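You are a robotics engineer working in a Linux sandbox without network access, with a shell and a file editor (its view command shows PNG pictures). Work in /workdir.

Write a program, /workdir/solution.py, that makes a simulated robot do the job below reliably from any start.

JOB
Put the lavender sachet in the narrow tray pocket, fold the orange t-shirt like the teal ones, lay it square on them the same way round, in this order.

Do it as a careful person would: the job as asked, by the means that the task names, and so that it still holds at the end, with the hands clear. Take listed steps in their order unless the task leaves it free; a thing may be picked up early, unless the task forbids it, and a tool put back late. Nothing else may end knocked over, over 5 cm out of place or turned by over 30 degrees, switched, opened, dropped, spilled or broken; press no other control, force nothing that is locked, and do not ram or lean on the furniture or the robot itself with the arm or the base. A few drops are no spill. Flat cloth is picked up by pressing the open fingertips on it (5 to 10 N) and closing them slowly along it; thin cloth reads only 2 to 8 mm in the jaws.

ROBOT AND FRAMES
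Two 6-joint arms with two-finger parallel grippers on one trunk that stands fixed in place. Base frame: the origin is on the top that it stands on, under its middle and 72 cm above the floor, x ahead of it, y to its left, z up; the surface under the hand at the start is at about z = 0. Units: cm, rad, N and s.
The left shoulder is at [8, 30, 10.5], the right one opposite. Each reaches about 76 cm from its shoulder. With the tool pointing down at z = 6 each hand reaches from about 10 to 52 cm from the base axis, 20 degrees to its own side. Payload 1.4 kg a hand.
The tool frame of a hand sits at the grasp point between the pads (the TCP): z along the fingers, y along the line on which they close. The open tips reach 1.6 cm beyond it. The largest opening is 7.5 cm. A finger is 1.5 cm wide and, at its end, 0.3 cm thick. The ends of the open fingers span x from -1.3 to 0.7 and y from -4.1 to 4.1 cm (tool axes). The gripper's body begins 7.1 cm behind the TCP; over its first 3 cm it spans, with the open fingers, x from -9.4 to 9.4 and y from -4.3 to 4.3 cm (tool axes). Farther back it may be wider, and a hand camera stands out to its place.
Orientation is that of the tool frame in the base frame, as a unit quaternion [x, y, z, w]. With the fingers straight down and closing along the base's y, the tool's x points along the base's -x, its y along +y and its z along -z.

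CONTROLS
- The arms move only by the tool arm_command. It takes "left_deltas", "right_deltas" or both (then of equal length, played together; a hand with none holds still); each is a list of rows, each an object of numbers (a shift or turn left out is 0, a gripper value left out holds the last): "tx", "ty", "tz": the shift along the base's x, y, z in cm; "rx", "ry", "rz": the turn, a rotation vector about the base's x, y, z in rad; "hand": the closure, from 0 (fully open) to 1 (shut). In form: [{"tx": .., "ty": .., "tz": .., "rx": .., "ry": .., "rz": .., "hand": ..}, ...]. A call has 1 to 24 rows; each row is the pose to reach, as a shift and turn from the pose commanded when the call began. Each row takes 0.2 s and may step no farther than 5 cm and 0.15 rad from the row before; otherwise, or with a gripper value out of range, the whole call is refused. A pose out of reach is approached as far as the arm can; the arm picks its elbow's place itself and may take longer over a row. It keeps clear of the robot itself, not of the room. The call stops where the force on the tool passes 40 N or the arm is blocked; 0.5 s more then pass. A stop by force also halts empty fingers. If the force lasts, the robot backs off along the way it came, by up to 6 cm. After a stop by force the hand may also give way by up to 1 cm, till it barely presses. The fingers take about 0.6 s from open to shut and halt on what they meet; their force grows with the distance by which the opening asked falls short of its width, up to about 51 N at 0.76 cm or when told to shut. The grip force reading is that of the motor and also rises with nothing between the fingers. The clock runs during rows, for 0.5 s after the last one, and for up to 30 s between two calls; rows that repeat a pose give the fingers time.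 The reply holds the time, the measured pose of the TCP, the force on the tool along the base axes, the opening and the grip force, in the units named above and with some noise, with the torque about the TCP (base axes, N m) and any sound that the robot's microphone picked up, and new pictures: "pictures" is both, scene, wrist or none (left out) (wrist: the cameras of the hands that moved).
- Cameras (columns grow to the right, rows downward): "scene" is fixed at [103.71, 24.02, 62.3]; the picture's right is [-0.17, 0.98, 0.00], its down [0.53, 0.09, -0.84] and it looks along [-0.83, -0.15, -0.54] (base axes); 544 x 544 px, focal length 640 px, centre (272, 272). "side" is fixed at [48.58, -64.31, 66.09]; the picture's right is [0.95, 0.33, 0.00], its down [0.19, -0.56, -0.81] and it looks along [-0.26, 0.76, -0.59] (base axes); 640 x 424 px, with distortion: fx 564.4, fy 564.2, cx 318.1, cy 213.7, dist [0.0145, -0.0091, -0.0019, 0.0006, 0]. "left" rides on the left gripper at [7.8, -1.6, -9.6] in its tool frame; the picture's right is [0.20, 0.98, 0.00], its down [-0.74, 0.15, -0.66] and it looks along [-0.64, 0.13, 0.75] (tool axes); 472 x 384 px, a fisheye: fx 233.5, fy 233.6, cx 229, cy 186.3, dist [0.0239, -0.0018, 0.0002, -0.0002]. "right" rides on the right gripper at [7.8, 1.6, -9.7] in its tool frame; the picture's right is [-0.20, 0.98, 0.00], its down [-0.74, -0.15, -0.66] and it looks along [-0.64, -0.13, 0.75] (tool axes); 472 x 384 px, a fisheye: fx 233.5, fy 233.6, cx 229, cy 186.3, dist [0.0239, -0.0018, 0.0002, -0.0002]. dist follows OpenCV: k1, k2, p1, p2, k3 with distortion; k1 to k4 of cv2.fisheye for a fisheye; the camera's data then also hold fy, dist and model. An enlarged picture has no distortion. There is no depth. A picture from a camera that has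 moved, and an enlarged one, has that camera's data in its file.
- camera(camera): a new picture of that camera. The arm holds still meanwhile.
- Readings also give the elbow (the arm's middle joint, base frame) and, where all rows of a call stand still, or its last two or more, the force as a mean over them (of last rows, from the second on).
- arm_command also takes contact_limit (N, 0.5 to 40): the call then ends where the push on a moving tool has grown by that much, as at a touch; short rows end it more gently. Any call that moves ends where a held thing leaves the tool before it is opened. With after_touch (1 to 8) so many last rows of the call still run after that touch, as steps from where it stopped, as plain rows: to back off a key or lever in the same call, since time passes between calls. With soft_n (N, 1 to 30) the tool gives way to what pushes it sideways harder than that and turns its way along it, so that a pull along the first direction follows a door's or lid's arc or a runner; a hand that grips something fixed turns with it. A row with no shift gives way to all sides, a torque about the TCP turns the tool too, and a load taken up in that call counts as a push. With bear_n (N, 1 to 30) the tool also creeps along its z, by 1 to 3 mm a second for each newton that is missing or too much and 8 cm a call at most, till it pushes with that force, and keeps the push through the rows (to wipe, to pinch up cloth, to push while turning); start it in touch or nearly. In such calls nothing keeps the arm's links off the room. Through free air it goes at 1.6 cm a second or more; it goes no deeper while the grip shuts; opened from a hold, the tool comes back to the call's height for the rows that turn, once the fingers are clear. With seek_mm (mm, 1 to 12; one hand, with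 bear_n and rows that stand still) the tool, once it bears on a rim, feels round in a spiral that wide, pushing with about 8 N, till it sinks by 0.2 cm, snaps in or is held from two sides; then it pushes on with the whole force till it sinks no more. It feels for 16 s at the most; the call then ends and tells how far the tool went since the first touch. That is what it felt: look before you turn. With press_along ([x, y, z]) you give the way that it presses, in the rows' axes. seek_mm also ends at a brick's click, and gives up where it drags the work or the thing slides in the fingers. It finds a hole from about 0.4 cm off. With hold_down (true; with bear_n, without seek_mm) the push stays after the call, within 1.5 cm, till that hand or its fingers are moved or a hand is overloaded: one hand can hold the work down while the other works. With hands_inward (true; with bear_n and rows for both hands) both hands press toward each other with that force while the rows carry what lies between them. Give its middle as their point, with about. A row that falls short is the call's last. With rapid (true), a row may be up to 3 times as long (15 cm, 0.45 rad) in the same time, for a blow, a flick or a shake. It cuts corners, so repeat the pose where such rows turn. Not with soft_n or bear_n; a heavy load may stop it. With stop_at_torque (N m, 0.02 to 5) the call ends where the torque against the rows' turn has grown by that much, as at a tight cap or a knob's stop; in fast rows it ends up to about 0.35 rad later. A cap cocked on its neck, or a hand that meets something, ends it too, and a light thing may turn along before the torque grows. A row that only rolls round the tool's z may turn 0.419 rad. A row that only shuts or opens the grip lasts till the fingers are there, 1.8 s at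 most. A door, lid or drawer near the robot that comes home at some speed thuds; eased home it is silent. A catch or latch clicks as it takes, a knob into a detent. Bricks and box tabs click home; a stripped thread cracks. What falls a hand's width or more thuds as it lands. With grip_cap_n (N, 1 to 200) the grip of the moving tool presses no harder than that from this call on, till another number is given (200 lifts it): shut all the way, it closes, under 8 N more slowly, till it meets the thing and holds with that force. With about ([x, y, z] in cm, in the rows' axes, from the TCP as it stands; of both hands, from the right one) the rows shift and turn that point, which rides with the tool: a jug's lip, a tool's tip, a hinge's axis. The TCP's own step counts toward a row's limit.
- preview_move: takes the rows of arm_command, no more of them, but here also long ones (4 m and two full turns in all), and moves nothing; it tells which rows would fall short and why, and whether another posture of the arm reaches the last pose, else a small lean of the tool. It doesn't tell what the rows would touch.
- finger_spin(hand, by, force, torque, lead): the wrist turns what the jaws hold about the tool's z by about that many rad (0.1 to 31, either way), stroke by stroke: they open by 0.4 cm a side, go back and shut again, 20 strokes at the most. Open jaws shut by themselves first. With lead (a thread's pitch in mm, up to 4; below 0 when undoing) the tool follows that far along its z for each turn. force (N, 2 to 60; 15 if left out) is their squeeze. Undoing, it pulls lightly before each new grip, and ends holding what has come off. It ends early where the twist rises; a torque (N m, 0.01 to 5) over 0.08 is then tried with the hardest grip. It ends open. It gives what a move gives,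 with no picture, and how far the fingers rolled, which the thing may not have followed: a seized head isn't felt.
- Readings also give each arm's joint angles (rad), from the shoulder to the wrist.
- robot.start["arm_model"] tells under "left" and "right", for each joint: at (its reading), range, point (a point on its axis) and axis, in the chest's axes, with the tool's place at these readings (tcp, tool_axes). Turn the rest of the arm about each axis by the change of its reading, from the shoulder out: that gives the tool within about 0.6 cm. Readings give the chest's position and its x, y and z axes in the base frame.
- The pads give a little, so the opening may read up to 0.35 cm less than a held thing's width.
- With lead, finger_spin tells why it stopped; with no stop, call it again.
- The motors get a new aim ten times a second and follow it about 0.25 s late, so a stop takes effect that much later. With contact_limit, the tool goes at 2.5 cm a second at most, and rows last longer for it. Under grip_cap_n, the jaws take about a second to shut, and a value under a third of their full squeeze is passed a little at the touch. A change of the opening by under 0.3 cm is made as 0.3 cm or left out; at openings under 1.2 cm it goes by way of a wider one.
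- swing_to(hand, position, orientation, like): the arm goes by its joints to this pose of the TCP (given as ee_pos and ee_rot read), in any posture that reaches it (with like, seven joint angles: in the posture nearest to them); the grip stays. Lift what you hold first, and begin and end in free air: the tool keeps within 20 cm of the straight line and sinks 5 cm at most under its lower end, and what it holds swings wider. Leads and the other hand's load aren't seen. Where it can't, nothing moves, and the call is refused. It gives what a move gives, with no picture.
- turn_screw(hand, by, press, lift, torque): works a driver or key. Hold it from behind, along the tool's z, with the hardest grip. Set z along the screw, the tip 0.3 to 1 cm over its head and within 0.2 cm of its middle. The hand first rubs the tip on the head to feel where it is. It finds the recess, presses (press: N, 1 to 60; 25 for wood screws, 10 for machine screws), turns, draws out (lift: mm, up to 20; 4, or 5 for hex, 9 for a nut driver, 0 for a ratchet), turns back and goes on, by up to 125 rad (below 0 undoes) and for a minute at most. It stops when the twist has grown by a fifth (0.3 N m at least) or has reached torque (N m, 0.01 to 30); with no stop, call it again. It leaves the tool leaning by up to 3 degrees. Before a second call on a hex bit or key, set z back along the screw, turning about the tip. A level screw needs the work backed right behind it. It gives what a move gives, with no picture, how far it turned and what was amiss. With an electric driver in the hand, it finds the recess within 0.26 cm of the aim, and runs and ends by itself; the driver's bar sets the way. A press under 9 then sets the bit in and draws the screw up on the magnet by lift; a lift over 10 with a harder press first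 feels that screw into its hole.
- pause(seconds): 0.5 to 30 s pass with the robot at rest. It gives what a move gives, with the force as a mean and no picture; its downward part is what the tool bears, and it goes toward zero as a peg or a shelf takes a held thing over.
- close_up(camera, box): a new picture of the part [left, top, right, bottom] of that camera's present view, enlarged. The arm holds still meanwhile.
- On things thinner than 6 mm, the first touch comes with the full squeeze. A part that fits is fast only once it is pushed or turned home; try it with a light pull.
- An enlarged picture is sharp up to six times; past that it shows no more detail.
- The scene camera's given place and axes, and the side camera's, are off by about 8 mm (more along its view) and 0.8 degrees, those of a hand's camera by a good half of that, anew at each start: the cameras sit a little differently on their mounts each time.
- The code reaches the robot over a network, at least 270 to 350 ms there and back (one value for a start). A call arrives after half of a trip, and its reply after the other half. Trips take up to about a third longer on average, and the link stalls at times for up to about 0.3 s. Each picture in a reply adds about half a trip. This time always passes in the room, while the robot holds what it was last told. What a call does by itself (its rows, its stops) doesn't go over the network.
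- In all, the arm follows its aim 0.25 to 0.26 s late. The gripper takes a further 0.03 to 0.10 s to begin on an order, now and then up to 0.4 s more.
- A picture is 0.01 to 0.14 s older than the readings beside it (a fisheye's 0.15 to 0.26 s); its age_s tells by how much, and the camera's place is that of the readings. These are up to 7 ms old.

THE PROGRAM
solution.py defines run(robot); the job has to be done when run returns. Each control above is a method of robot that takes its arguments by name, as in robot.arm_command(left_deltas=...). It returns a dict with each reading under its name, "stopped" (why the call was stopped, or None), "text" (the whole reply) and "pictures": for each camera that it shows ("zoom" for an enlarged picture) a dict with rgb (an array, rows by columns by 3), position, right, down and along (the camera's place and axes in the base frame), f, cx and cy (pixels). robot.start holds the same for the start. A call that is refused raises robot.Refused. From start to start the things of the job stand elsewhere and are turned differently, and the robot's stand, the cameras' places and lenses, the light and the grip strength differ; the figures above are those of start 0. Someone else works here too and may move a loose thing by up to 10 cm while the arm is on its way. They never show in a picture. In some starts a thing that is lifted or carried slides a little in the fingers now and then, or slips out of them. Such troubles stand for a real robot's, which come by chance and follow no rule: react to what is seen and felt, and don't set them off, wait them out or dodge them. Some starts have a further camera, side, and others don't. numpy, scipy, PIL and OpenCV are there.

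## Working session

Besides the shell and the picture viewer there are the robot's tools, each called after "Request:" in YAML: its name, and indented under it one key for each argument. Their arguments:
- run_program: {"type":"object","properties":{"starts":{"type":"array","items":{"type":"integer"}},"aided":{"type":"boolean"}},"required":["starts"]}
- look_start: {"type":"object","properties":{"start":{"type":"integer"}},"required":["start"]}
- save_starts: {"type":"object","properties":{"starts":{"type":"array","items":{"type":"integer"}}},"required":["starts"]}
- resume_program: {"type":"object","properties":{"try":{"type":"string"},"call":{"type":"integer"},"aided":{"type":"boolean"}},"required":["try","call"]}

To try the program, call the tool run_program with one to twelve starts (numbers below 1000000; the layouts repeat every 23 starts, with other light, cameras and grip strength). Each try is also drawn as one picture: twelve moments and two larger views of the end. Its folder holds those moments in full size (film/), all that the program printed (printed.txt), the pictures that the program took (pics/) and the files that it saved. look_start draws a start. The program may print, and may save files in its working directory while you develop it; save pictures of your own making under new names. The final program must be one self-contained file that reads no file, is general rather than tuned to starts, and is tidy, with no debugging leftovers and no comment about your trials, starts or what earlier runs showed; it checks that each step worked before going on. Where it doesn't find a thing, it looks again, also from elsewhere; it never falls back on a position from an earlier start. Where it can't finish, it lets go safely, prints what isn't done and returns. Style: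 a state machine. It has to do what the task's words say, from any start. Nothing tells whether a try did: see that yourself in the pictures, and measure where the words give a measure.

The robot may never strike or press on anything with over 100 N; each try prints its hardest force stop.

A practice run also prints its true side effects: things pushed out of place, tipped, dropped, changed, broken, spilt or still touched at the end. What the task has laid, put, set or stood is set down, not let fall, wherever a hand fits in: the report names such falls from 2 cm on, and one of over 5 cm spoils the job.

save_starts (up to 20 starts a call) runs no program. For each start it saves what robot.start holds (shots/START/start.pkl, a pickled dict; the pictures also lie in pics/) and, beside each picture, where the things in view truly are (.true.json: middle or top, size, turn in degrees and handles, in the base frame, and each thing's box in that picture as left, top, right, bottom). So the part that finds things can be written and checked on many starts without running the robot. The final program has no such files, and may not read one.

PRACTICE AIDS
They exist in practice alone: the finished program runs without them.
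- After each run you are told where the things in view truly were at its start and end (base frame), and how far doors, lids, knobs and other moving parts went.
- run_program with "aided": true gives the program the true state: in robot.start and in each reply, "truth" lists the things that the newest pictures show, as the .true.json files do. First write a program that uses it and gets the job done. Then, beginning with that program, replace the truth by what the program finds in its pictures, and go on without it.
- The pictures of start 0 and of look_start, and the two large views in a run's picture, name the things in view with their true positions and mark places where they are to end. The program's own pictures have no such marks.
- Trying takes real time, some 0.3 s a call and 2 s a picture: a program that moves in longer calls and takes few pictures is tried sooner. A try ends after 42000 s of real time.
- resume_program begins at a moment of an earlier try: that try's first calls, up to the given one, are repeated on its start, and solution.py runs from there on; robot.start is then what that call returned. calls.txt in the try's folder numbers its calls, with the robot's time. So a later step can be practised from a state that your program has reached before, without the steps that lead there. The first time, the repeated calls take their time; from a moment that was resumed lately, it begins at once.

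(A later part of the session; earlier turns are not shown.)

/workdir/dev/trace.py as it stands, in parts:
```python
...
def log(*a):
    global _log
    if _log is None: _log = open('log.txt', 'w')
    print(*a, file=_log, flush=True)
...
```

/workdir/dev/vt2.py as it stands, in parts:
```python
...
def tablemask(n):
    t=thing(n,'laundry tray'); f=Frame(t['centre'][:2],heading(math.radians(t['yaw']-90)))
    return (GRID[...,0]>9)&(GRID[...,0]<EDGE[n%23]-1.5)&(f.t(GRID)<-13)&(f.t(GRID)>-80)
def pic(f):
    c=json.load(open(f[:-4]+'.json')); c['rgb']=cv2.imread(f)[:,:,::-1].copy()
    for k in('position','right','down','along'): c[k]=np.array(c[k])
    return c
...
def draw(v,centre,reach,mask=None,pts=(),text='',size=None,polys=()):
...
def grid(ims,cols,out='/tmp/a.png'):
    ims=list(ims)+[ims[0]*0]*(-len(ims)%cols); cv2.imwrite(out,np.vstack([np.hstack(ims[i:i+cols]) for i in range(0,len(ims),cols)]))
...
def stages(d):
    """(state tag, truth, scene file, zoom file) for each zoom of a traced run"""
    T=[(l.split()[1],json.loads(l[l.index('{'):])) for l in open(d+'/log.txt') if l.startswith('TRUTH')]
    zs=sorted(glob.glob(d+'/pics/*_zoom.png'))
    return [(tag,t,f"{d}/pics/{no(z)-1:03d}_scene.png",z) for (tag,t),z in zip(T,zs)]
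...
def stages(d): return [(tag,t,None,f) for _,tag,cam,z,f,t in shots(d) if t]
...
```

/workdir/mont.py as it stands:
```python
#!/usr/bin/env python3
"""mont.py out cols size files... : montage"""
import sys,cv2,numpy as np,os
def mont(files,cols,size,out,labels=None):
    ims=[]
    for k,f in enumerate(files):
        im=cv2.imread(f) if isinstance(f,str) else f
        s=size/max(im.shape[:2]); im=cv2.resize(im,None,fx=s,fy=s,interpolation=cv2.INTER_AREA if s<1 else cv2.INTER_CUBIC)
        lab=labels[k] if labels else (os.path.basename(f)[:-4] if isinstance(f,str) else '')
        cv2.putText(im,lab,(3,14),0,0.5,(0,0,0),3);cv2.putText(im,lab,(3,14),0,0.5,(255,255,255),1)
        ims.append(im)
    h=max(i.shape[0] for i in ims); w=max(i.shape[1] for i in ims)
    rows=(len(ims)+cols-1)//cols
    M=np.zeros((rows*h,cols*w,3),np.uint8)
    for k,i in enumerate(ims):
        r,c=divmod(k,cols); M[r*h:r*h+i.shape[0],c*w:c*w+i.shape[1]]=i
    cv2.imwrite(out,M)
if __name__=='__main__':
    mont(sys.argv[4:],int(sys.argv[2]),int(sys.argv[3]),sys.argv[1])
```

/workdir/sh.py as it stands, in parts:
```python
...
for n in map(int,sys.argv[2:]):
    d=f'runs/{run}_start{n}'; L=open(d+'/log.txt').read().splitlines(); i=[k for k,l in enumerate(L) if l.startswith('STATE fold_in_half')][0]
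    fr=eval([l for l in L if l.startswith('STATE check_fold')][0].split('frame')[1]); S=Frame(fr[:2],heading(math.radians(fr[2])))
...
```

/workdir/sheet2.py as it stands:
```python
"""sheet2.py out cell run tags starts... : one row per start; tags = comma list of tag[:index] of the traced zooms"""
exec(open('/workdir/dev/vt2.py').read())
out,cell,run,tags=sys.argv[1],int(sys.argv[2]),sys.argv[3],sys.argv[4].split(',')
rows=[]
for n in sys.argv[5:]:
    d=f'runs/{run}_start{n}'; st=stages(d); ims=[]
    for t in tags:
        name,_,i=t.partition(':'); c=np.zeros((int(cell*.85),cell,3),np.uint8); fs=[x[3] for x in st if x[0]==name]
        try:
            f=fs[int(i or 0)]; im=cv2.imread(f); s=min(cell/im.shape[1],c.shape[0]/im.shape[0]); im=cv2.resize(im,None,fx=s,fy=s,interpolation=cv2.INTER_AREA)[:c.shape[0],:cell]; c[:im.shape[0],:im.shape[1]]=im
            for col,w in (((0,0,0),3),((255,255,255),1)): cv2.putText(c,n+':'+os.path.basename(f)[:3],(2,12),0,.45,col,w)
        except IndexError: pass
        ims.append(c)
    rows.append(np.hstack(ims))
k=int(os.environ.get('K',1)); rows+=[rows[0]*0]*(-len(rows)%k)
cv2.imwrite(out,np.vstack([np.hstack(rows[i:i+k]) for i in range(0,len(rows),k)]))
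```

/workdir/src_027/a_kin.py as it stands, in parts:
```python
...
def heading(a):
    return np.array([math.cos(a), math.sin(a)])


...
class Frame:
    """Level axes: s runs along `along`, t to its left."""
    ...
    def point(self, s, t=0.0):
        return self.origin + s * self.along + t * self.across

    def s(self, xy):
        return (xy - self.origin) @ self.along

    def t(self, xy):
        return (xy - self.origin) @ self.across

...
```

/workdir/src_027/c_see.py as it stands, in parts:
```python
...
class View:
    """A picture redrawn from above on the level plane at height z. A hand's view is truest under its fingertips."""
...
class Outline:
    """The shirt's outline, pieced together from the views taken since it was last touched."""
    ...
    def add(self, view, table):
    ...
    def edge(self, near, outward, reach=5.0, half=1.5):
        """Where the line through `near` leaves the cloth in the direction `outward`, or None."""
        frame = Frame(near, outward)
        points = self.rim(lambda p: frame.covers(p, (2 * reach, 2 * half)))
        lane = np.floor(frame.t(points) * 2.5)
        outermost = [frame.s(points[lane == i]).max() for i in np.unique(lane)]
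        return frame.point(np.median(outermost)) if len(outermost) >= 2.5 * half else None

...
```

View /tmp/a.png

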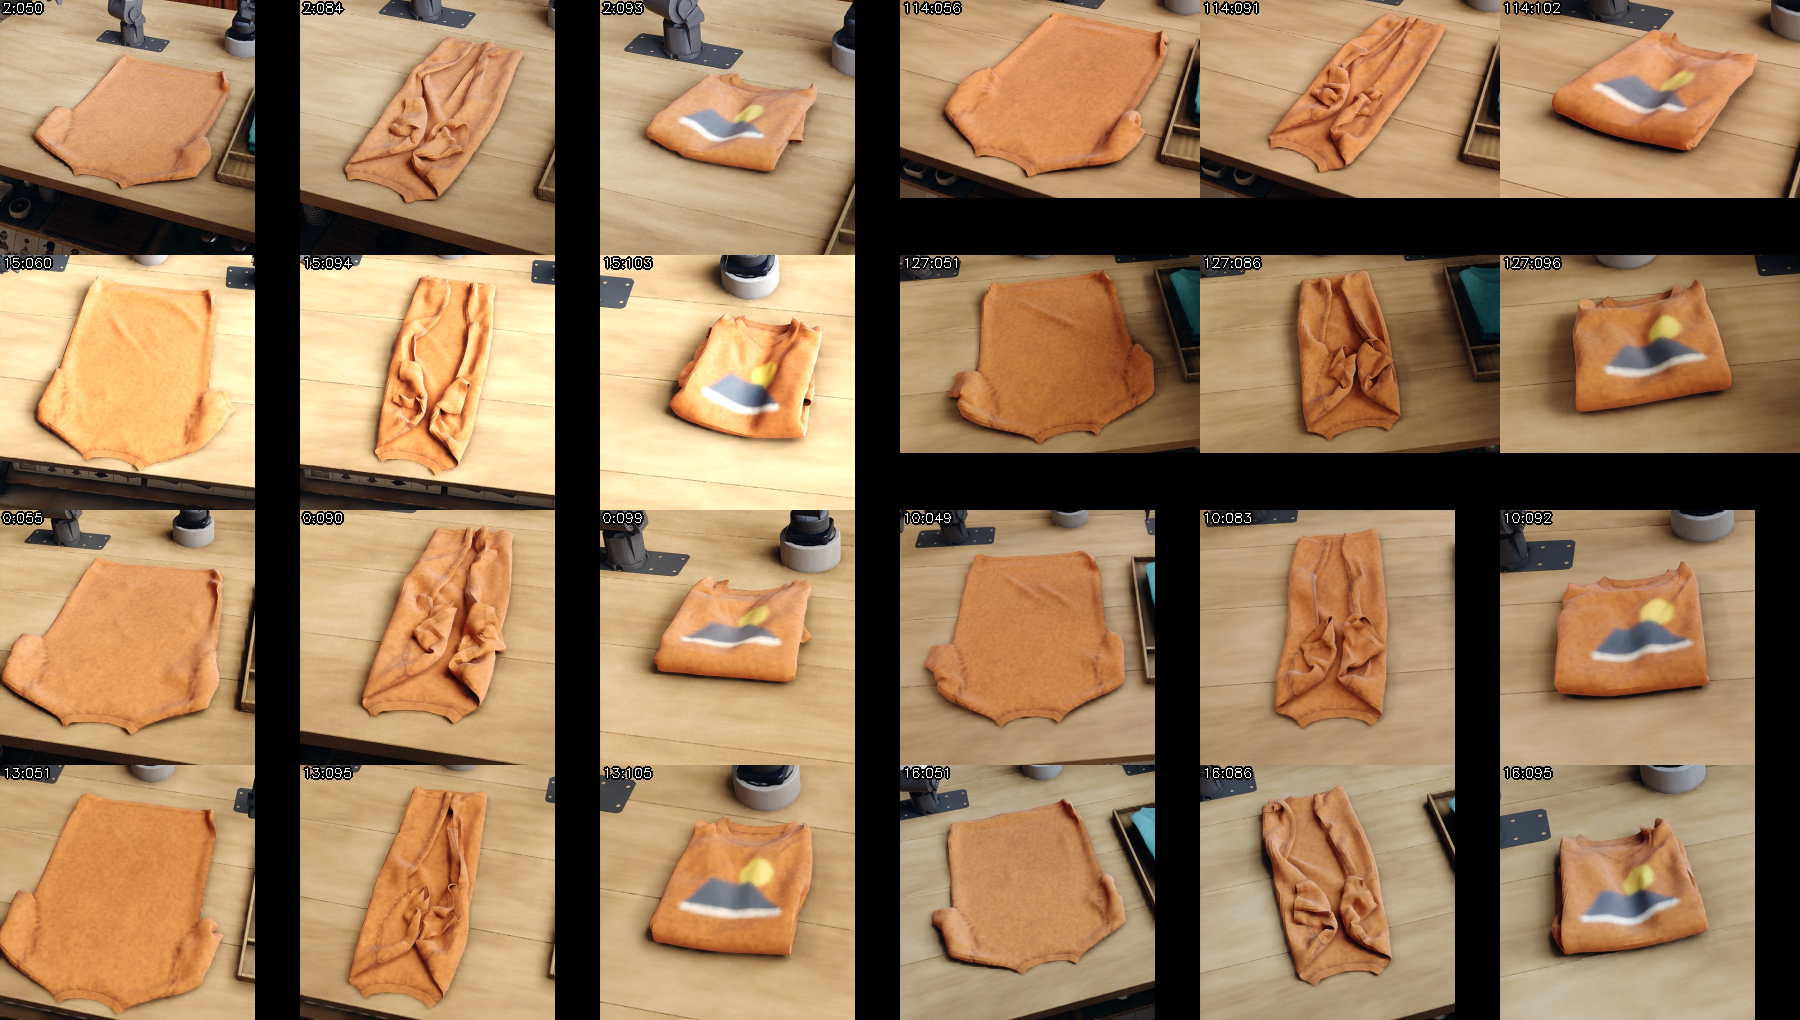

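```bash
cd /workdir && ls runs/027_start0/film runs/027_start0 && grep -n "STATE\|^\[" runs/027_start0/log.txt | sed -n 20,52p | cut -c1-170; head -50 runs/027_start0/calls.txt | tail -22 | cut -c1-120
```

```text
runs/027_start0:
calls.txt
film
film.png
log.txt
pics
printed.txt
solution.py

runs/027_start0/film:
00_0s.png
01_14s.png
02_39s.png
03_52s.png
04_63s.png
05_81s.png
06_110s.png
07_127s.png
08_143s.png
09_167s.png
10_210s.png
11_234s.png
41:[56.6 real 142] n21 gap5.3 l cmd[33.0, 15.1, 28.5] at[33.1, 14.8, 27.5] Fz-6.2 w0.3 
42:STATE spread_by_sleeves frame None
47:[62.9 real 100] n20 gap5.6 r cmd[25.3, -4.2, 4.8] at[25.5, -4.4, 5.4] Fz1.5 w3.91 right
49:[66.9 real 90] n13 gap8.2 r cmd[23.9, -3.7, -0.9] at[24.7, -2.9, 0.5] Fz7.1 w0.3 
50:[72.1 real 143] n21 gap7.2 l cmd[24.0, 16.7, 38.5] at[24.1, 16.2, 38.0] Fz-6.4 w0.3 r cmd[24.0, -24.3, 38.5] at[23.8, -24.0, 37.8] Fz-0.7 w0.3 
51:[75.8 real 105] n13 gap28.1 l cmd[55.0, 16.7, 2.0] at[54.6, 16.6, 2.8] Fz2.8 w0.3 r cmd[55.0, -24.3, 2.0] at[55.0, -24.2, 2.4] Fz1.9 w0.3 
52:[78.1 real 57] n7 gap29.1 l cmd[55.0, 16.7, 9.0] at[54.8, 16.7, 8.1] Fz-2.0 w2.83 r cmd[55.0, -24.3, 9.0] at[55.0, -24.2, 7.8] Fz0.8 w2.83 
53:STATE spread_by_hem frame None
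54:[80.3 real 8] n7 gap31.3 l cmd[26.0, 22.2, 19.0] at[26.6, 21.8, 18.9] Fz1.2 w2.83 r cmd[26.0, -29.8, 19.0] at[26.4, -29.5, 18.9] Fz3.3 w2.83 
59:[84.9 real 9] n9 gap13.3 l cmd[33.5, 16.1, 4.8] at[33.6, 16.1, 5.4] Fz1.2 w4.03 r cmd[27.3, -10.0, 4.8] at[27.5, -10.3, 4.9] Fz0.8 w4.09 right/left
63:[95.4 real 193] n13 gap13.6 l cmd[34.7, 16.1, -0.9] at[35.1, 15.5, 0.2] Fz6.6 w0.35 r cmd[27.7, -10.4, -0.9] at[28.5, -9.5, 0.3] Fz6.6 w0.3 
64:[101.1 real 131] n22 gap13.9 l cmd[66.1, 9.4, 41.5] at[65.7, 8.9, 41.8] Fz-2.3 w0.35 r cmd[66.1, -17.1, 41.5] at[65.6, -16.6, 42.0] Fz-2.0 w0.3 
65:[105.9 real 103] n20 gap10.3 l cmd[17.0, 9.4, 1.4] at[17.4, 9.0, 1.4] Fz1.1 w0.35 r cmd[17.0, -17.1, 1.4] at[17.4, -16.9, 1.6] Fz2.2 w0.3 
66:[109.7 real 70] n7 gap10.3 l cmd[17.0, 9.4, 8.4] at[16.9, 9.7, 8.1] Fz-2.5 w2.78 r cmd[17.0, -17.1, 8.4] at[16.7, -17.1, 7.9] Fz-3.0 w2.78 
67:STATE check_flat frame None
68:[111.7 real 5] n5 gap16.5 l cmd[26.0, 22.2, 19.0] at[26.0, 22.2, 18.7] Fz-2.3 w2.78 r cmd[26.0, -29.8, 19.0] at[25.9, -29.8, 18.8] Fz-4.7 w2.78 
74:STATE fold_sides frame [14.5, -4.3, 4.4]
77:[115.6 real 7] n7 gap26.6 l cmd[20.4, 10.2, 4.8] at[20.6, 10.3, 5.4] Fz2.5 w3.38 left
79:[119.4 real 51] n13 gap27.7 l cmd[20.4, 11.0, -0.9] at[20.6, 9.9, 0.2] Fz7.0 w0.25 
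80:[122.0 real 58] n8 gap10.9 l cmd[21.3, -0.7, 1.3] at[21.2, -0.5, 1.7] Fz-0.3 w0.25 
81:[124.2 real 43] n7 gap8.1 l cmd[21.5, -3.8, 8.3] at[21.8, -3.8, 8.0] Fz3.1 w2.83 
82:STATE fold_sides frame [14.5, -4.3, 4.4]
83:[126.5 real 6] n7 gap12.9 l cmd[26.0, 22.2, 19.0] at[26.2, 22.2, 18.5] Fz-2.4 w2.83 r cmd[26.0, -29.8, 19.0] at[25.9, -29.8, 18.9] Fz-2.1 w2.78 
90:[130.5 real 7] n8 gap35.2 l cmd[43.3, 12.7, 4.8] at[43.2, 12.9, 5.8] Fz2.5 w3.45 left
93:[135.2 real 63] n13 gap35.0 l cmd[43.3, 12.3, -0.9] at[43.7, 11.9, 0.4] Fz3.7 w0.23 
94:[137.5 real 57] n7 gap21.1 l cmd[45.2, 2.1, 1.7] at[45.0, 2.3, 2.3] Fz-3.0 w0.23 
95:[139.8 real 51] n7 gap19.4 l cmd[45.5, -1.0, 8.7] at[45.7, -1.0, 7.3] Fz-4.5 w2.83 
96:STATE fold_sides frame [14.5, -4.3, 4.4]
97:[142.1 real 5] n7 gap22.4 l cmd[26.0, 22.2, 19.0] at[25.9, 22.3, 18.4] Fz-2.1 w2.83 r cmd[26.0, -29.8, 19.0] at[26.0, -29.8, 18.9] Fz-1.7 w2.78 
105:[145.8 real 7] n7 gap28.2 r cmd[22.6, -18.1, 4.8] at[23.0, -18.3, 4.9] Fz1.9 w3.29 right
108:[150.8 real 58] n13 gap29.7 r cmd[22.7, -19.2, -0.9] at[22.8, -18.5, 0.2] Fz9.2 w0.23 
109:[153.7 real 67] n10 gap8.8 r cmd[21.7, -6.2, 1.3] at[21.7, -6.2, 1.4] Fz-0.7 w0.21 
110:[156.0 real 51] n7 gap5.6 r cmd[21.5, -3.0, 8.3] at[21.6, -3.0, 7.9] Fz2.1 w2.76 
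29 80.3 s arm_command
30 80.7 s camera
31 81.6 s close_up
32 84.9 s arm_command
33 85.8 s close_up
34 95.4 s arm_command
35 101.1 s arm_command
36 105.9 s arm_command
37 109.7 s arm_command
38 111.7 s arm_command
39 112.1 s camera
40 112.8 s close_up
41 115.6 s arm_command
42 119.4 s arm_command
43 122.0 s arm_command
44 124.2 s arm_command
45 126.5 s arm_command
46 127.0 s camera
47 127.7 s close_up
48 130.5 s arm_command
49 131.1 s close_up
50 135.2 s arm_command
```

```bash
cd /workdir && K=4 python sheet2.py /tmp/a.png 230 027 spread_by_hem:0,check_flat:-1 7 2 21 114 15 19 127 0 5 10 13 16; for n in 7 2 21 114 15 19 127 0 5 10 13 16; do echo $n $(ls runs/027_start$n/film | tr '\n' ' ' | sed 's/.png//g; s/[0-9][0-9]_//g') "| hemlay" $(grep "^\[" runs/027_start$n/log.txt | grep "41.5\]\|, 1.4\]" | head -2 | cut -c2-6); done
```

```text
7 0s 12s 31s 50s 77s 99s 118s 137s 153s 191s 214s 238s | hemlay 98.7 104.1
2 0s 12s 33s 51s 68s 93s 109s 125s 141s 173s 208s 233s | hemlay 98.2 103.6
21 0s 12s 37s 55s 80s 98s 116s 132s 157s 180s 214s 239s | hemlay 20.7 50.6
114 0s 21s 34s 51s 65s 89s 104s 124s 140s 168s 192s 228s | hemlay 20.9 98.4
15 0s 14s 38s 57s 74s 85s 108s 133s 161s 195s 229s 254s | hemlay 113.5 118.4
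19 0s 19s 38s 55s 75s 95s 126s 143s 178s 212s 254s 284s | hemlay 95.5 100.6
127 0s 16s 34s 54s 71s 84s 112s 133s 162s 184s 219s 243s | hemlay 99.7 104.6
0 0s 14s 39s 52s 63s 81s 110s 127s 143s 167s 210s 234s | hemlay 22.9 101.1
5 0s 12s 32s 51s 68s 90s 115s 130s 155s 178s 211s 234s | hemlay 96.1 101.4
10 0s 13s 32s 53s 77s 94s 110s 125s 141s 172s 206s 232s | hemlay 94.2 99.5
13 0s 13s 35s 52s 67s 92s 110s 131s 147s 181s 222s 246s | hemlay 18.8 92.2
16 0s 15s 33s 55s 72s 95s 111s 127s 143s 177s 212s 236s | hemlay 100.9 106.2
```

View /tmp/a.png

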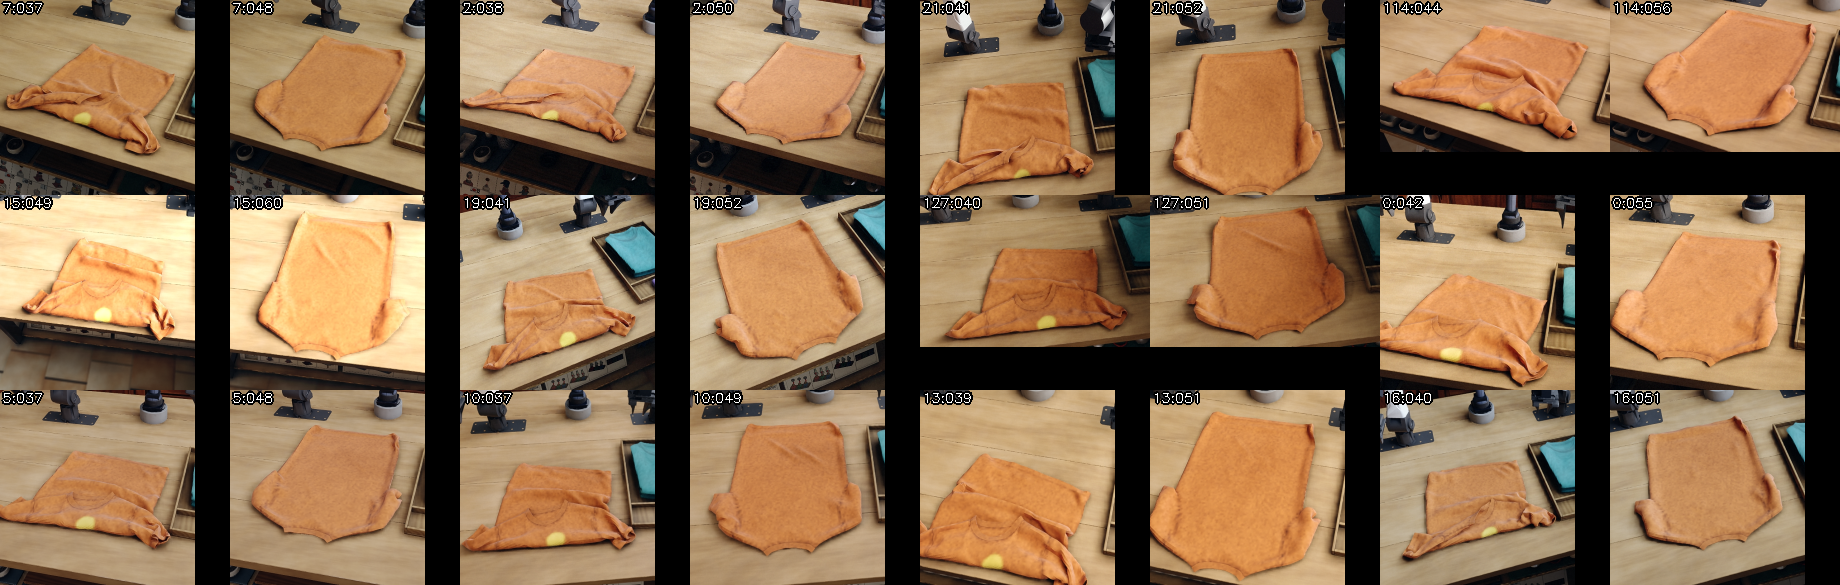

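```bash
cd /workdir && python mont.py /tmp/a.png 3 520 runs/027_start7/film/05_99s.png runs/027_start19/film/05_95s.png runs/027_start10/film/05_94s.png runs/027_start13/film/05_92s.png runs/027_start21/film/05_98s.png runs/027_start21/film/06_116s.png; for n in 7 2 21 114 15 19 127 0 5 10 13 16; do python - <<EOF
exec(open('/workdir/dev/vt2.py').read())
d='runs/027_start$n'; st=stages(d); a=[x for x in st if x[0]=='check_flat'][-1][1]
L=open(d+'/log.txt').read().splitlines(); fr=eval([l for l in L if l.startswith('STATE fold_sides')][0].split('frame')[1]); S=Frame(fr[:2],heading(math.radians(fr[2])))
f=lambda a:[np.round([S.s(np.array(p[:2])),S.t(np.array(p[:2])),p[2]],1).tolist() for p in a['own_corners']]
b=[x for x in st if x[0]=='fold_sides'][-1][1]
print($n,'flat',f(a)[2:],'strip',f(b), [l.split()[-1] for l in L if 'half_width' in l and '27' in l][:1])
EOF
done
```

```text
7 flat [[29.9, 14.0, 1.0], [30.9, -19.3, 0.1]] strip [[2.5, -0.8, 3.7], [1.5, -0.2, 2.4], [26.9, 1.4, 1.5], [30.7, -2.9, 1.9]] ['16.6']
2 flat [[31.9, 16.2, 1.5], [32.0, -15.7, 0.1]] strip [[0.1, -2.4, 1.0], [2.9, 4.7, 2.2], [31.0, 5.9, 1.2], [30.7, -4.1, 1.8]] ['17.8']
21 flat [[32.4, 17.9, 0.4], [30.9, -17.1, 0.1]] strip [[-0.4, -3.2, 1.1], [2.4, 3.9, 2.2], [29.8, 3.6, 1.4], [28.6, -2.8, 2.4]] ['17.8']
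114 flat [[31.2, 17.4, 0.2], [31.2, -15.0, 0.1]] strip [[1.0, -2.2, 1.2], [2.6, 2.7, 3.0], [29.8, 2.8, 2.1], [29.3, -5.1, 2.2]] ['17.9']
15 flat [[29.3, 16.7, 0.1], [30.5, -13.3, 0.1]] strip [[-0.2, -2.4, 2.2], [0.1, 3.5, 2.2], [29.0, 4.5, 1.5], [29.3, -5.3, 2.7]] ['18.1']
19 flat [[31.1, 14.8, 0.2], [31.4, -16.7, 0.1]] strip [[2.4, -4.8, 1.9], [1.9, -1.1, 1.9], [27.5, 3.7, 1.9], [30.2, -2.8, 2.0]] ['17.0']
127 flat [[30.5, 13.9, 0.5], [31.2, -18.9, 0.1]] strip [[1.3, -3.8, 2.6], [1.5, 1.9, 1.0], [28.2, 6.7, 2.5], [28.8, -2.6, 2.8]] ['16.9']
0 flat [[31.7, 10.0, 0.6], [31.1, -17.4, 0.1]] strip [[0.6, -2.9, 1.9], [2.0, 0.1, 3.0], [29.9, 7.6, 2.2], [29.1, -4.2, 2.3]] ['15.7']
5 flat [[30.0, 14.3, 0.1], [29.0, -16.3, 0.1]] strip [[0.1, -3.6, 1.1], [1.0, 1.5, 2.3], [28.7, 5.8, 2.5], [27.8, -4.1, 2.7]] ['16.7']
10 flat [[32.6, 13.6, 0.1], [31.4, -16.4, 0.1]] strip [[2.1, -3.5, 1.6], [1.3, 0.9, 2.0], [30.8, 6.6, 2.8], [29.8, -4.2, 1.9]] ['16.6']
13 flat [[30.9, 15.0, 0.3], [30.7, -18.9, 0.1]] strip [[0.8, -1.6, 2.0], [1.6, -0.4, 1.5], [28.3, 5.2, 2.1], [28.2, -0.1, 3.0]] ['16.9']
16 flat [[29.7, 13.6, 0.1], [30.6, -16.1, 0.1]] strip [[1.8, -6.7, 2.9], [0.7, 1.4, 1.7], [30.7, 6.0, 2.8], [29.7, -5.9, 2.1]] ['16.2']
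```

View /tmp/a.png

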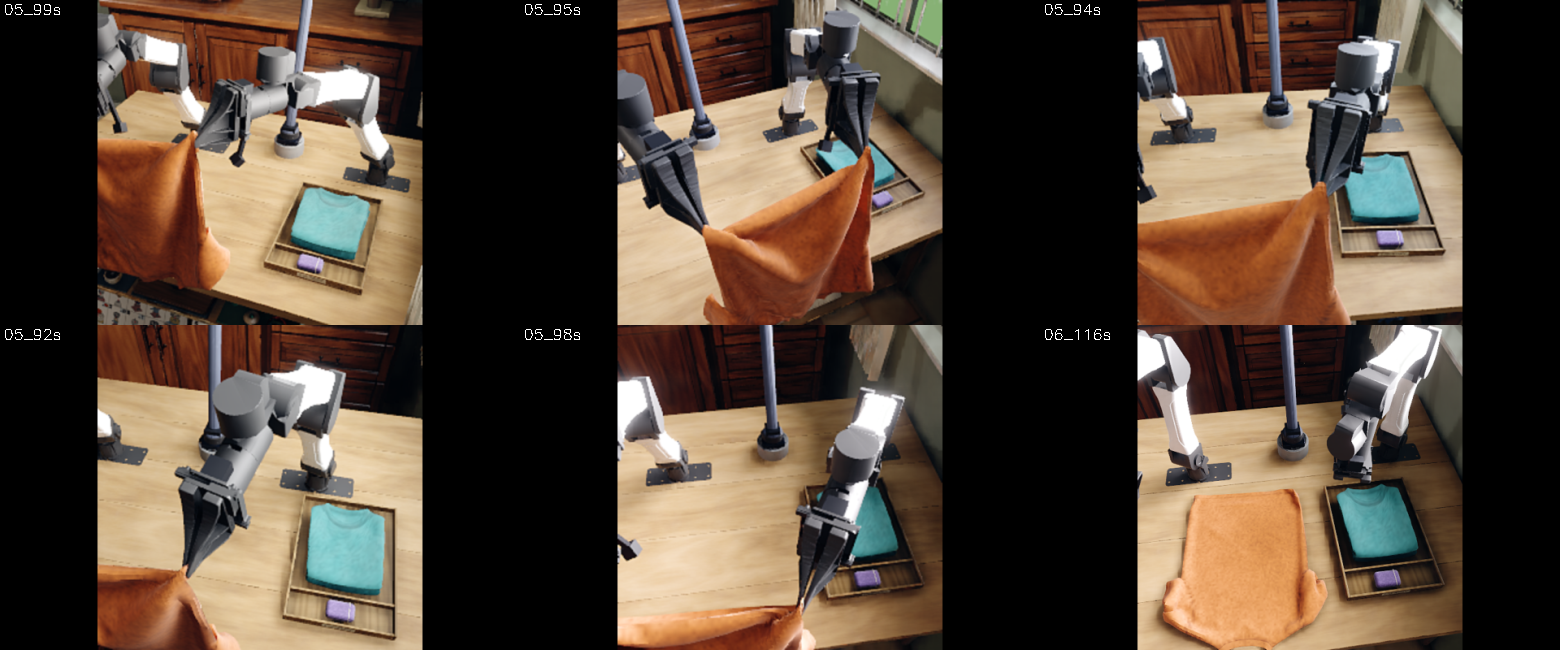

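```bash
cd /workdir && grep -n -A22 "def free_sleeves" src_024/d_job.py dev/v024.py | cut -c1-200; for n in 19 127 3 114; do grep -c free_sleeves runs/024_start$n/log.txt; done; K=1 python sheet2.py /tmp/a.png 300 024 check_flat:0,check_flat:-1,fold_sides:0,fold_sides:-1,check_fold:0 19 127 3 114
```

```text
dev/v024.py:20:def free_sleeves(self):
dev/v024.py-21-    shirt, outline = self.shirt, self.overview(0.8)
dev/v024.py-22-    out = {hand: SIDE[hand] * shirt.across for hand in HANDS}
dev/v024.py-23-    reach = {hand: self.half_width(outline, hand, (27, 30, 33)) or 19 for hand in HANDS}
dev/v024.py-24-    box = [at(shirt.point(s, t), z) for s in (15, 44) for t in (-25, 25) for z in (0, 8)]
dev/v024.py-25-    self.pinch({hand: Grip(shirt.point(31) + reach[hand] * out[hand], out[hand], -out[hand], bite=2.2, opening=3.2) for hand in HANDS})
dev/v024.py-26-    start = {hand: self.arms.aim[hand][0][:2] for hand in HANDS}
dev/v024.py-27-    def step(inward, z, rows=1): return {hand: To(at(start[hand] - inward * out[hand], z), rows=rows) for hand in HANDS}
dev/v024.py-28-    self.carry(step(0.5, 3, 2), step(1.8, 6.0, 2)); film(self, 'free', box, self.eyes.fixed)
dev/v024.py-29-    self.carry(step(3, 3.5, 2), step(6.5, 1.8, 4))
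dev/v024.py-30-    self.let_go({hand: np.zeros(2) for hand in HANDS})
dev/v024.py-31-    DEV['tag'] = 'free'; outline = self.overview(0.5); DEV['tag'] = None
dev/v024.py-32-    grips = {}
dev/v024.py-33-    for hand in HANDS:
dev/v024.py-34-        tip = outline.corner(out[hand], shirt.point(30.5) + 17 * out[hand], 5.5)
dev/v024.py-35-        log('  CUFF', hand, tip is not None and r1([shirt.s(tip), shirt.t(tip)]), 'roll', r1(reach[hand]))
dev/v024.py-36-        grips[hand] = Grip(shirt.point(30) + 17 * out[hand] if tip is None else tip, out[hand], -out[hand], bite=2.2, opening=3.2, doubt=2.5)
dev/v024.py-37-    self.pinch(grips)
dev/v024.py-38-    start = {hand: self.arms.aim[hand][0][:2] for hand in HANDS}
dev/v024.py-39-    self.carry(step(0, 3, 2), step(-5.5, 2.5, 3), step(-6.0, 1.2, 2))
dev/v024.py-40-    self.let_go({hand: 1.0 * out[hand] for hand in HANDS})
dev/v024.py-41-    return self.check_flat
dev/v024.py-42-Job.free_sleeves = free_sleeves
3
3
3
3
```

View /tmp/a.png

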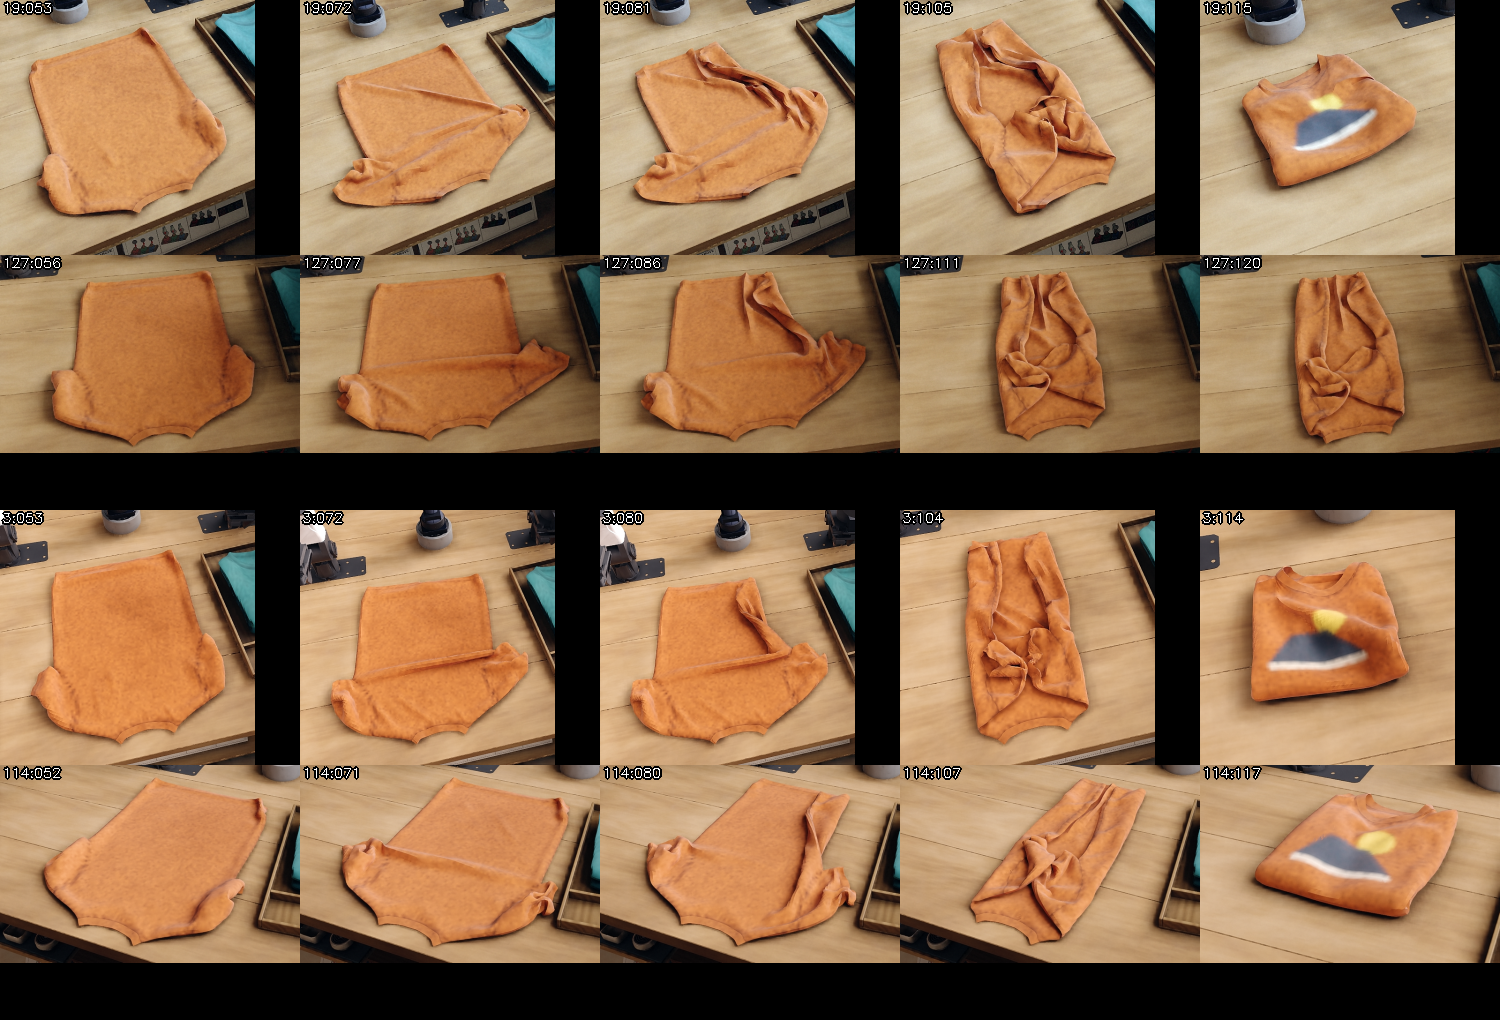

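```bash
cd /workdir && K=3 python sheet2.py /tmp/a.png 560 027 end 2 114 15 127 0 5 10 13 16
```

```text
(no output)
```

View /tmp/a.png

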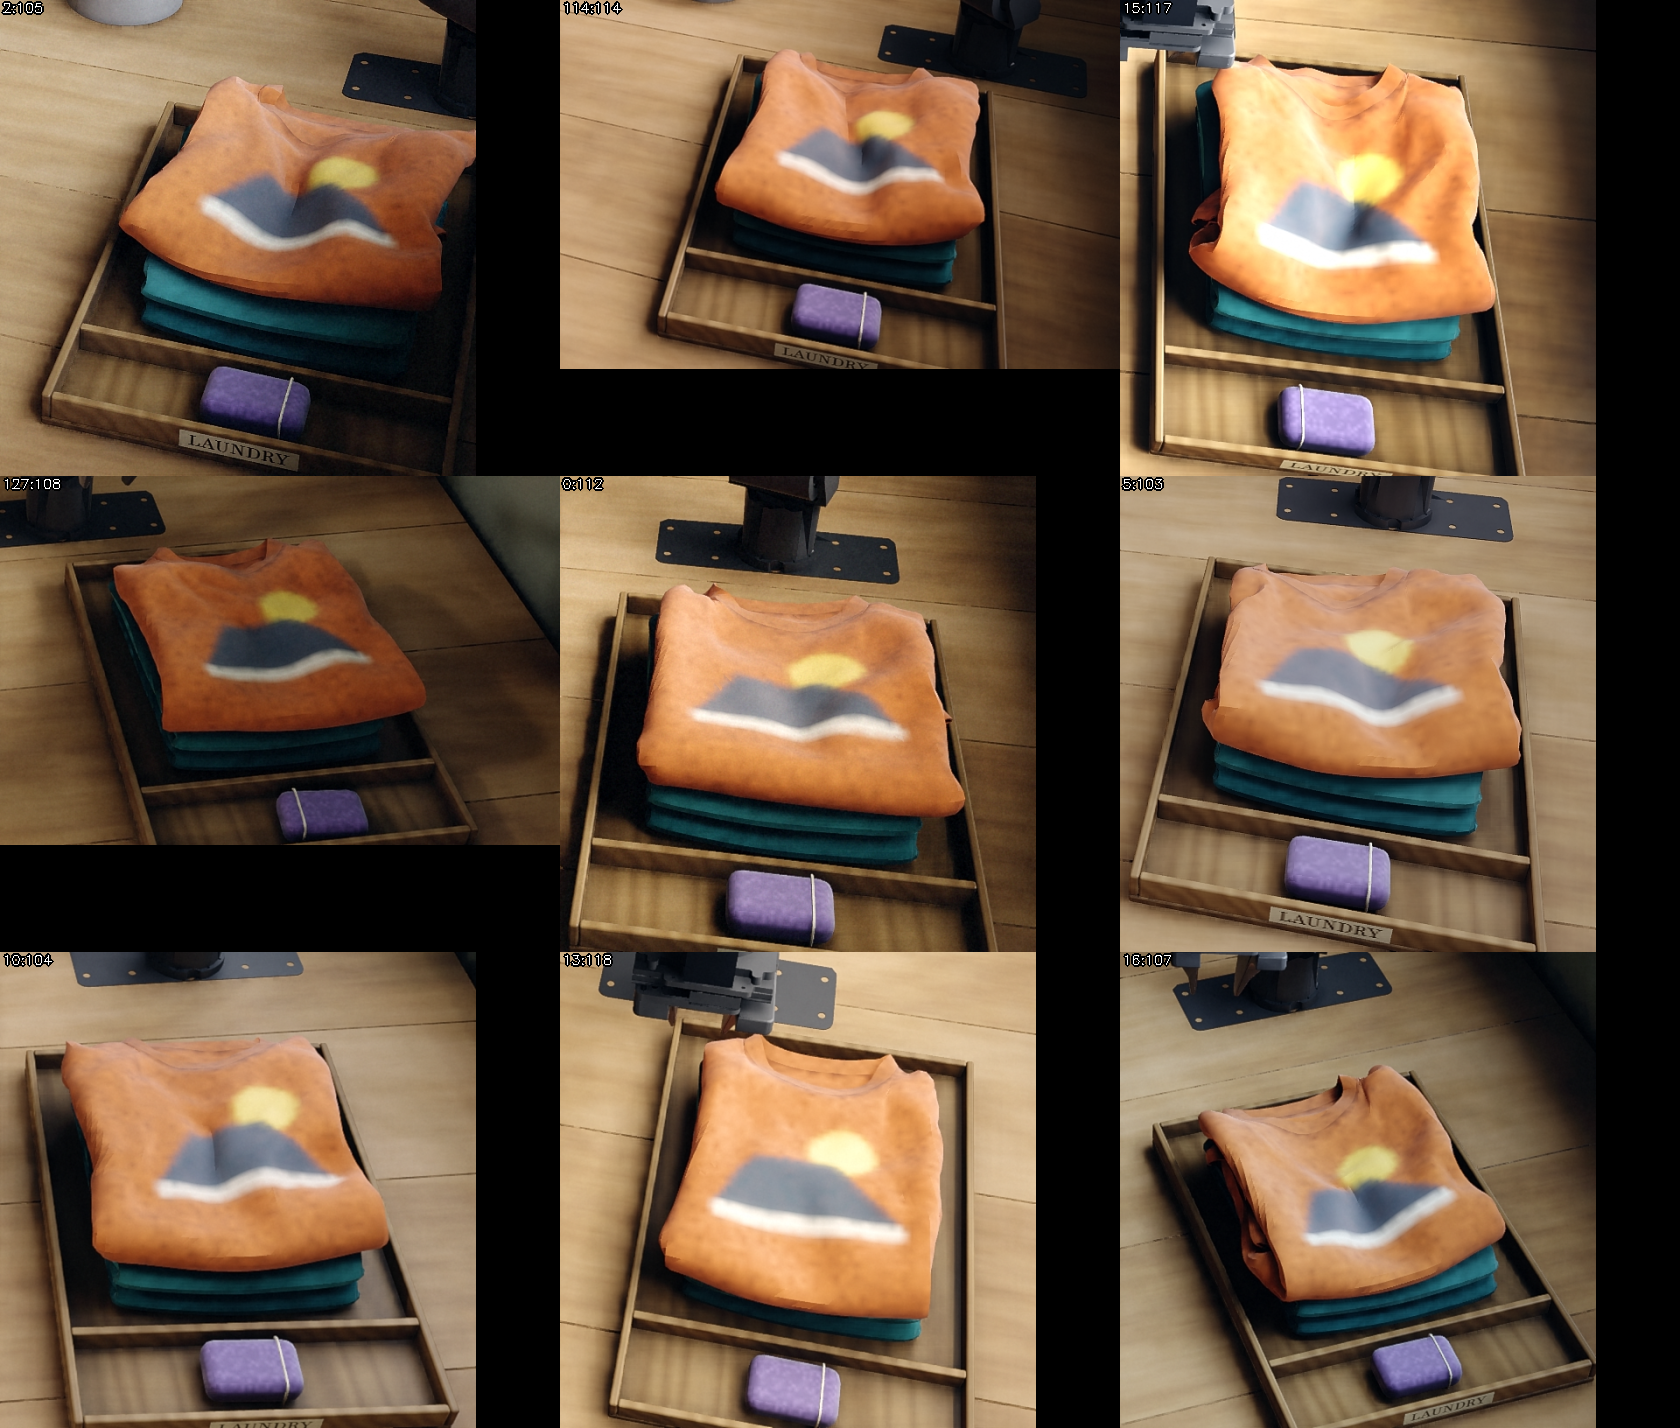

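```bash
cd /workdir && cat > prof.py <<'EOF'
"""prof.py run starts: side profile of the strip (after fold_sides) in the frame hem middle -> collar"""
exec(open('/workdir/dev/vt2.py').read())
run=sys.argv[1]; SS=[1.5,4,7,10,13,16,19,22,25,28,31,34,37,39]; A=[]; ims=[]
print('s      ',' '.join(f'{s:5.0f}' for s in SS))
for n in map(int,sys.argv[2:]):
    d=f'runs/{run}_start{n}'
    try:
        L=open(d+'/log.txt').read().splitlines(); fr=eval([l for l in L if l.startswith('STATE fold_sides')][0].split('frame')[1]); S=Frame(fr[:2],heading(math.radians(fr[2])))
    except Exception: continue
    st=stages(d); M=tablemask(n)
    def outl(x,z):
        v=View(pic(x[3]),z); o=Outline(); o.add(v,M); return v,o
    v0,o0=outl([x for x in st if x[0]=='check_flat'][-1],0.3)
    e=lambda o,s,sd,t0:(lambda p:np.nan if p is None else S.t(p))(o.edge(S.point(s,sd*t0),sd*S.across,7,1.0))
    mid=np.nanmedian([(e(o0,s,1,15)+e(o0,s,-1,15))/2 for s in (6,9,12,15,18)]); p=o0.edge(S.point(0,mid),-S.along,5,5); s0=S.s(p)
    S=Frame(S.point(s0,mid),S.along)
    v,o=outl([x for x in st if x[0]=='fold_sides'][-1],0.8)
    P=np.array([[e(o,s,sd,8) for s in SS] for sd in (1,-1)]); A.append(P)
    for k,r in zip('LR',P): print(f'{n:4d} {k} ',' '.join(f'{x:5.1f}' for x in r))
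    ims.append(draw(v,S.point(21),24,o.cloth,text=str(n),size=300,polys=[([S.point(s,t) for s,t in((0,9),(42,9),(42,-9),(0,-9))],(255,255,255))]))
A=np.array(A)
for k,f in (('mean',np.nanmean),('sd',np.nanstd)):
    for r in f(A,0): print(f'{k:7s}',' '.join(f'{x:5.1f}' for x in r))
grid(ims,6)
EOF
python prof.py 027 7 2 21 114 15 19 127 0 5 10 13 16 2>&1 | tail -30
```

```text
s           2     4     7    10    13    16    19    22    25    28    31    34    37    39
   7 L    6.3   6.9   7.4   7.7   8.2   8.8   9.0   9.3   9.6   9.7  10.0   9.9   9.7   9.3
   7 R   -7.3  -7.6  -7.9  -8.5  -8.7  -8.8  -8.7  -8.5  -8.4  -8.3  -8.2  -8.1  -8.0  -7.7
   2 L    8.1   8.1   8.2   8.5   8.7   9.1   9.5   9.6   9.4   9.3   9.2   9.0   8.6   8.4
   2 R   -8.5  -8.6  -9.1  -9.5  -9.8  -9.8  -9.4  -9.3  -9.2  -9.1  -9.2  -9.1  -9.1  -9.1
  21 L    8.1   8.0   7.9   8.3   8.6   8.9   9.0   9.0   9.1   9.1   8.8   8.8   8.0   7.7
  21 R   -8.4  -8.4  -8.5  -8.8  -9.4  -9.7 -10.2 -10.3 -10.1  -9.5  -9.5  -9.1  -8.9  -8.6
 114 L    8.5   8.6   8.8   9.0   9.0   9.2   9.2   9.2   9.2   9.0   8.8   8.6   8.5   8.4
 114 R   -7.7  -8.0  -8.4  -8.6  -9.8 -10.2 -10.0 -10.0  -9.8  -9.4  -9.2  -9.2  -9.0  -8.7
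  15 L    8.2   8.0   9.4   9.7  10.1  10.1  10.1  10.0   9.7   9.6   9.7   9.6   9.0   8.5
  15 R   -7.8  -8.1  -8.0  -8.5  -8.8  -8.9  -8.6  -8.6  -8.5  -8.2  -7.9  -7.6  -7.0  -6.8
  19 L    5.7   6.0   6.3   7.0   7.7   8.4   8.9   9.0   8.9   8.9   8.8   8.8   8.7   8.4
  19 R  -10.5 -10.8 -11.1 -11.2 -11.2 -11.0 -10.7 -10.7 -10.4 -10.5 -10.7 -11.0 -10.9 -10.6
 127 L    7.7   7.9   8.1   8.6   8.8   9.1   9.4   9.5   9.4   9.4   9.3   9.4   9.0   8.9
 127 R   -8.3  -8.7  -9.1  -9.2  -9.5  -9.4  -9.3  -9.1  -9.0  -8.9  -8.8  -8.8  -8.6  -8.3
   0 L    6.4   6.6   7.1   7.6   7.9   8.3   8.5   8.5   8.4   9.2   8.5   8.5   8.4   7.8
   0 R   -8.0  -8.2  -8.3  -8.6  -9.0  -9.4  -9.2  -8.8  -8.6  -8.5  -8.4  -8.3  -8.0  -7.7
   5 L    8.3   8.4   8.7   9.1   9.3   9.5   9.7   9.8  10.0   9.6   9.3   9.3   8.9   8.5
   5 R   -8.0  -8.4  -8.5  -8.6  -8.9  -8.7  -8.3  -8.4  -8.4  -8.2  -8.2  -8.0  -7.9  -7.5
  10 L    7.9   8.1   8.3   8.3   8.3   8.5   8.5   8.5   8.5   8.2   8.1   7.7   7.7   7.4
  10 R   -9.5  -9.7 -10.0 -10.5 -10.6 -10.3 -10.0  -9.7  -9.9  -9.8 -10.1 -10.5 -10.5 -10.3
  13 L    7.0   7.2   7.4   7.7   7.9   8.1   8.2   8.4   8.3   8.8   9.2   8.9   8.4   8.0
  13 R   -8.2  -8.4  -8.4  -8.4  -8.6  -8.7  -9.1  -9.2  -9.2  -9.1  -8.9  -8.8  -8.6  -8.4
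  16 L    7.6   7.9   8.1   8.4   8.8   8.8   8.9   8.7   8.5   8.0   7.6   7.5   6.9   6.6
  16 R   -8.8  -8.9  -9.4  -9.3   nan   nan  -9.2  -9.1  -8.9  -8.8  -8.9  -8.5  -8.5  -8.2
mean      7.5   7.6   8.0   8.3   8.6   8.9   9.1   9.1   9.1   9.1   9.0   8.8   8.5   8.1
mean     -8.4  -8.6  -8.9  -9.2  -9.5  -9.5  -9.4  -9.3  -9.2  -9.0  -9.0  -8.9  -8.7  -8.5
sd        0.9   0.8   0.8   0.7   0.6   0.5   0.5   0.5   0.5   0.5   0.6   0.7   0.7   0.7
sd        0.8   0.8   0.9   0.9   0.8   0.7   0.7   0.7   0.7   0.7   0.8   1.0   1.0   1.0
```

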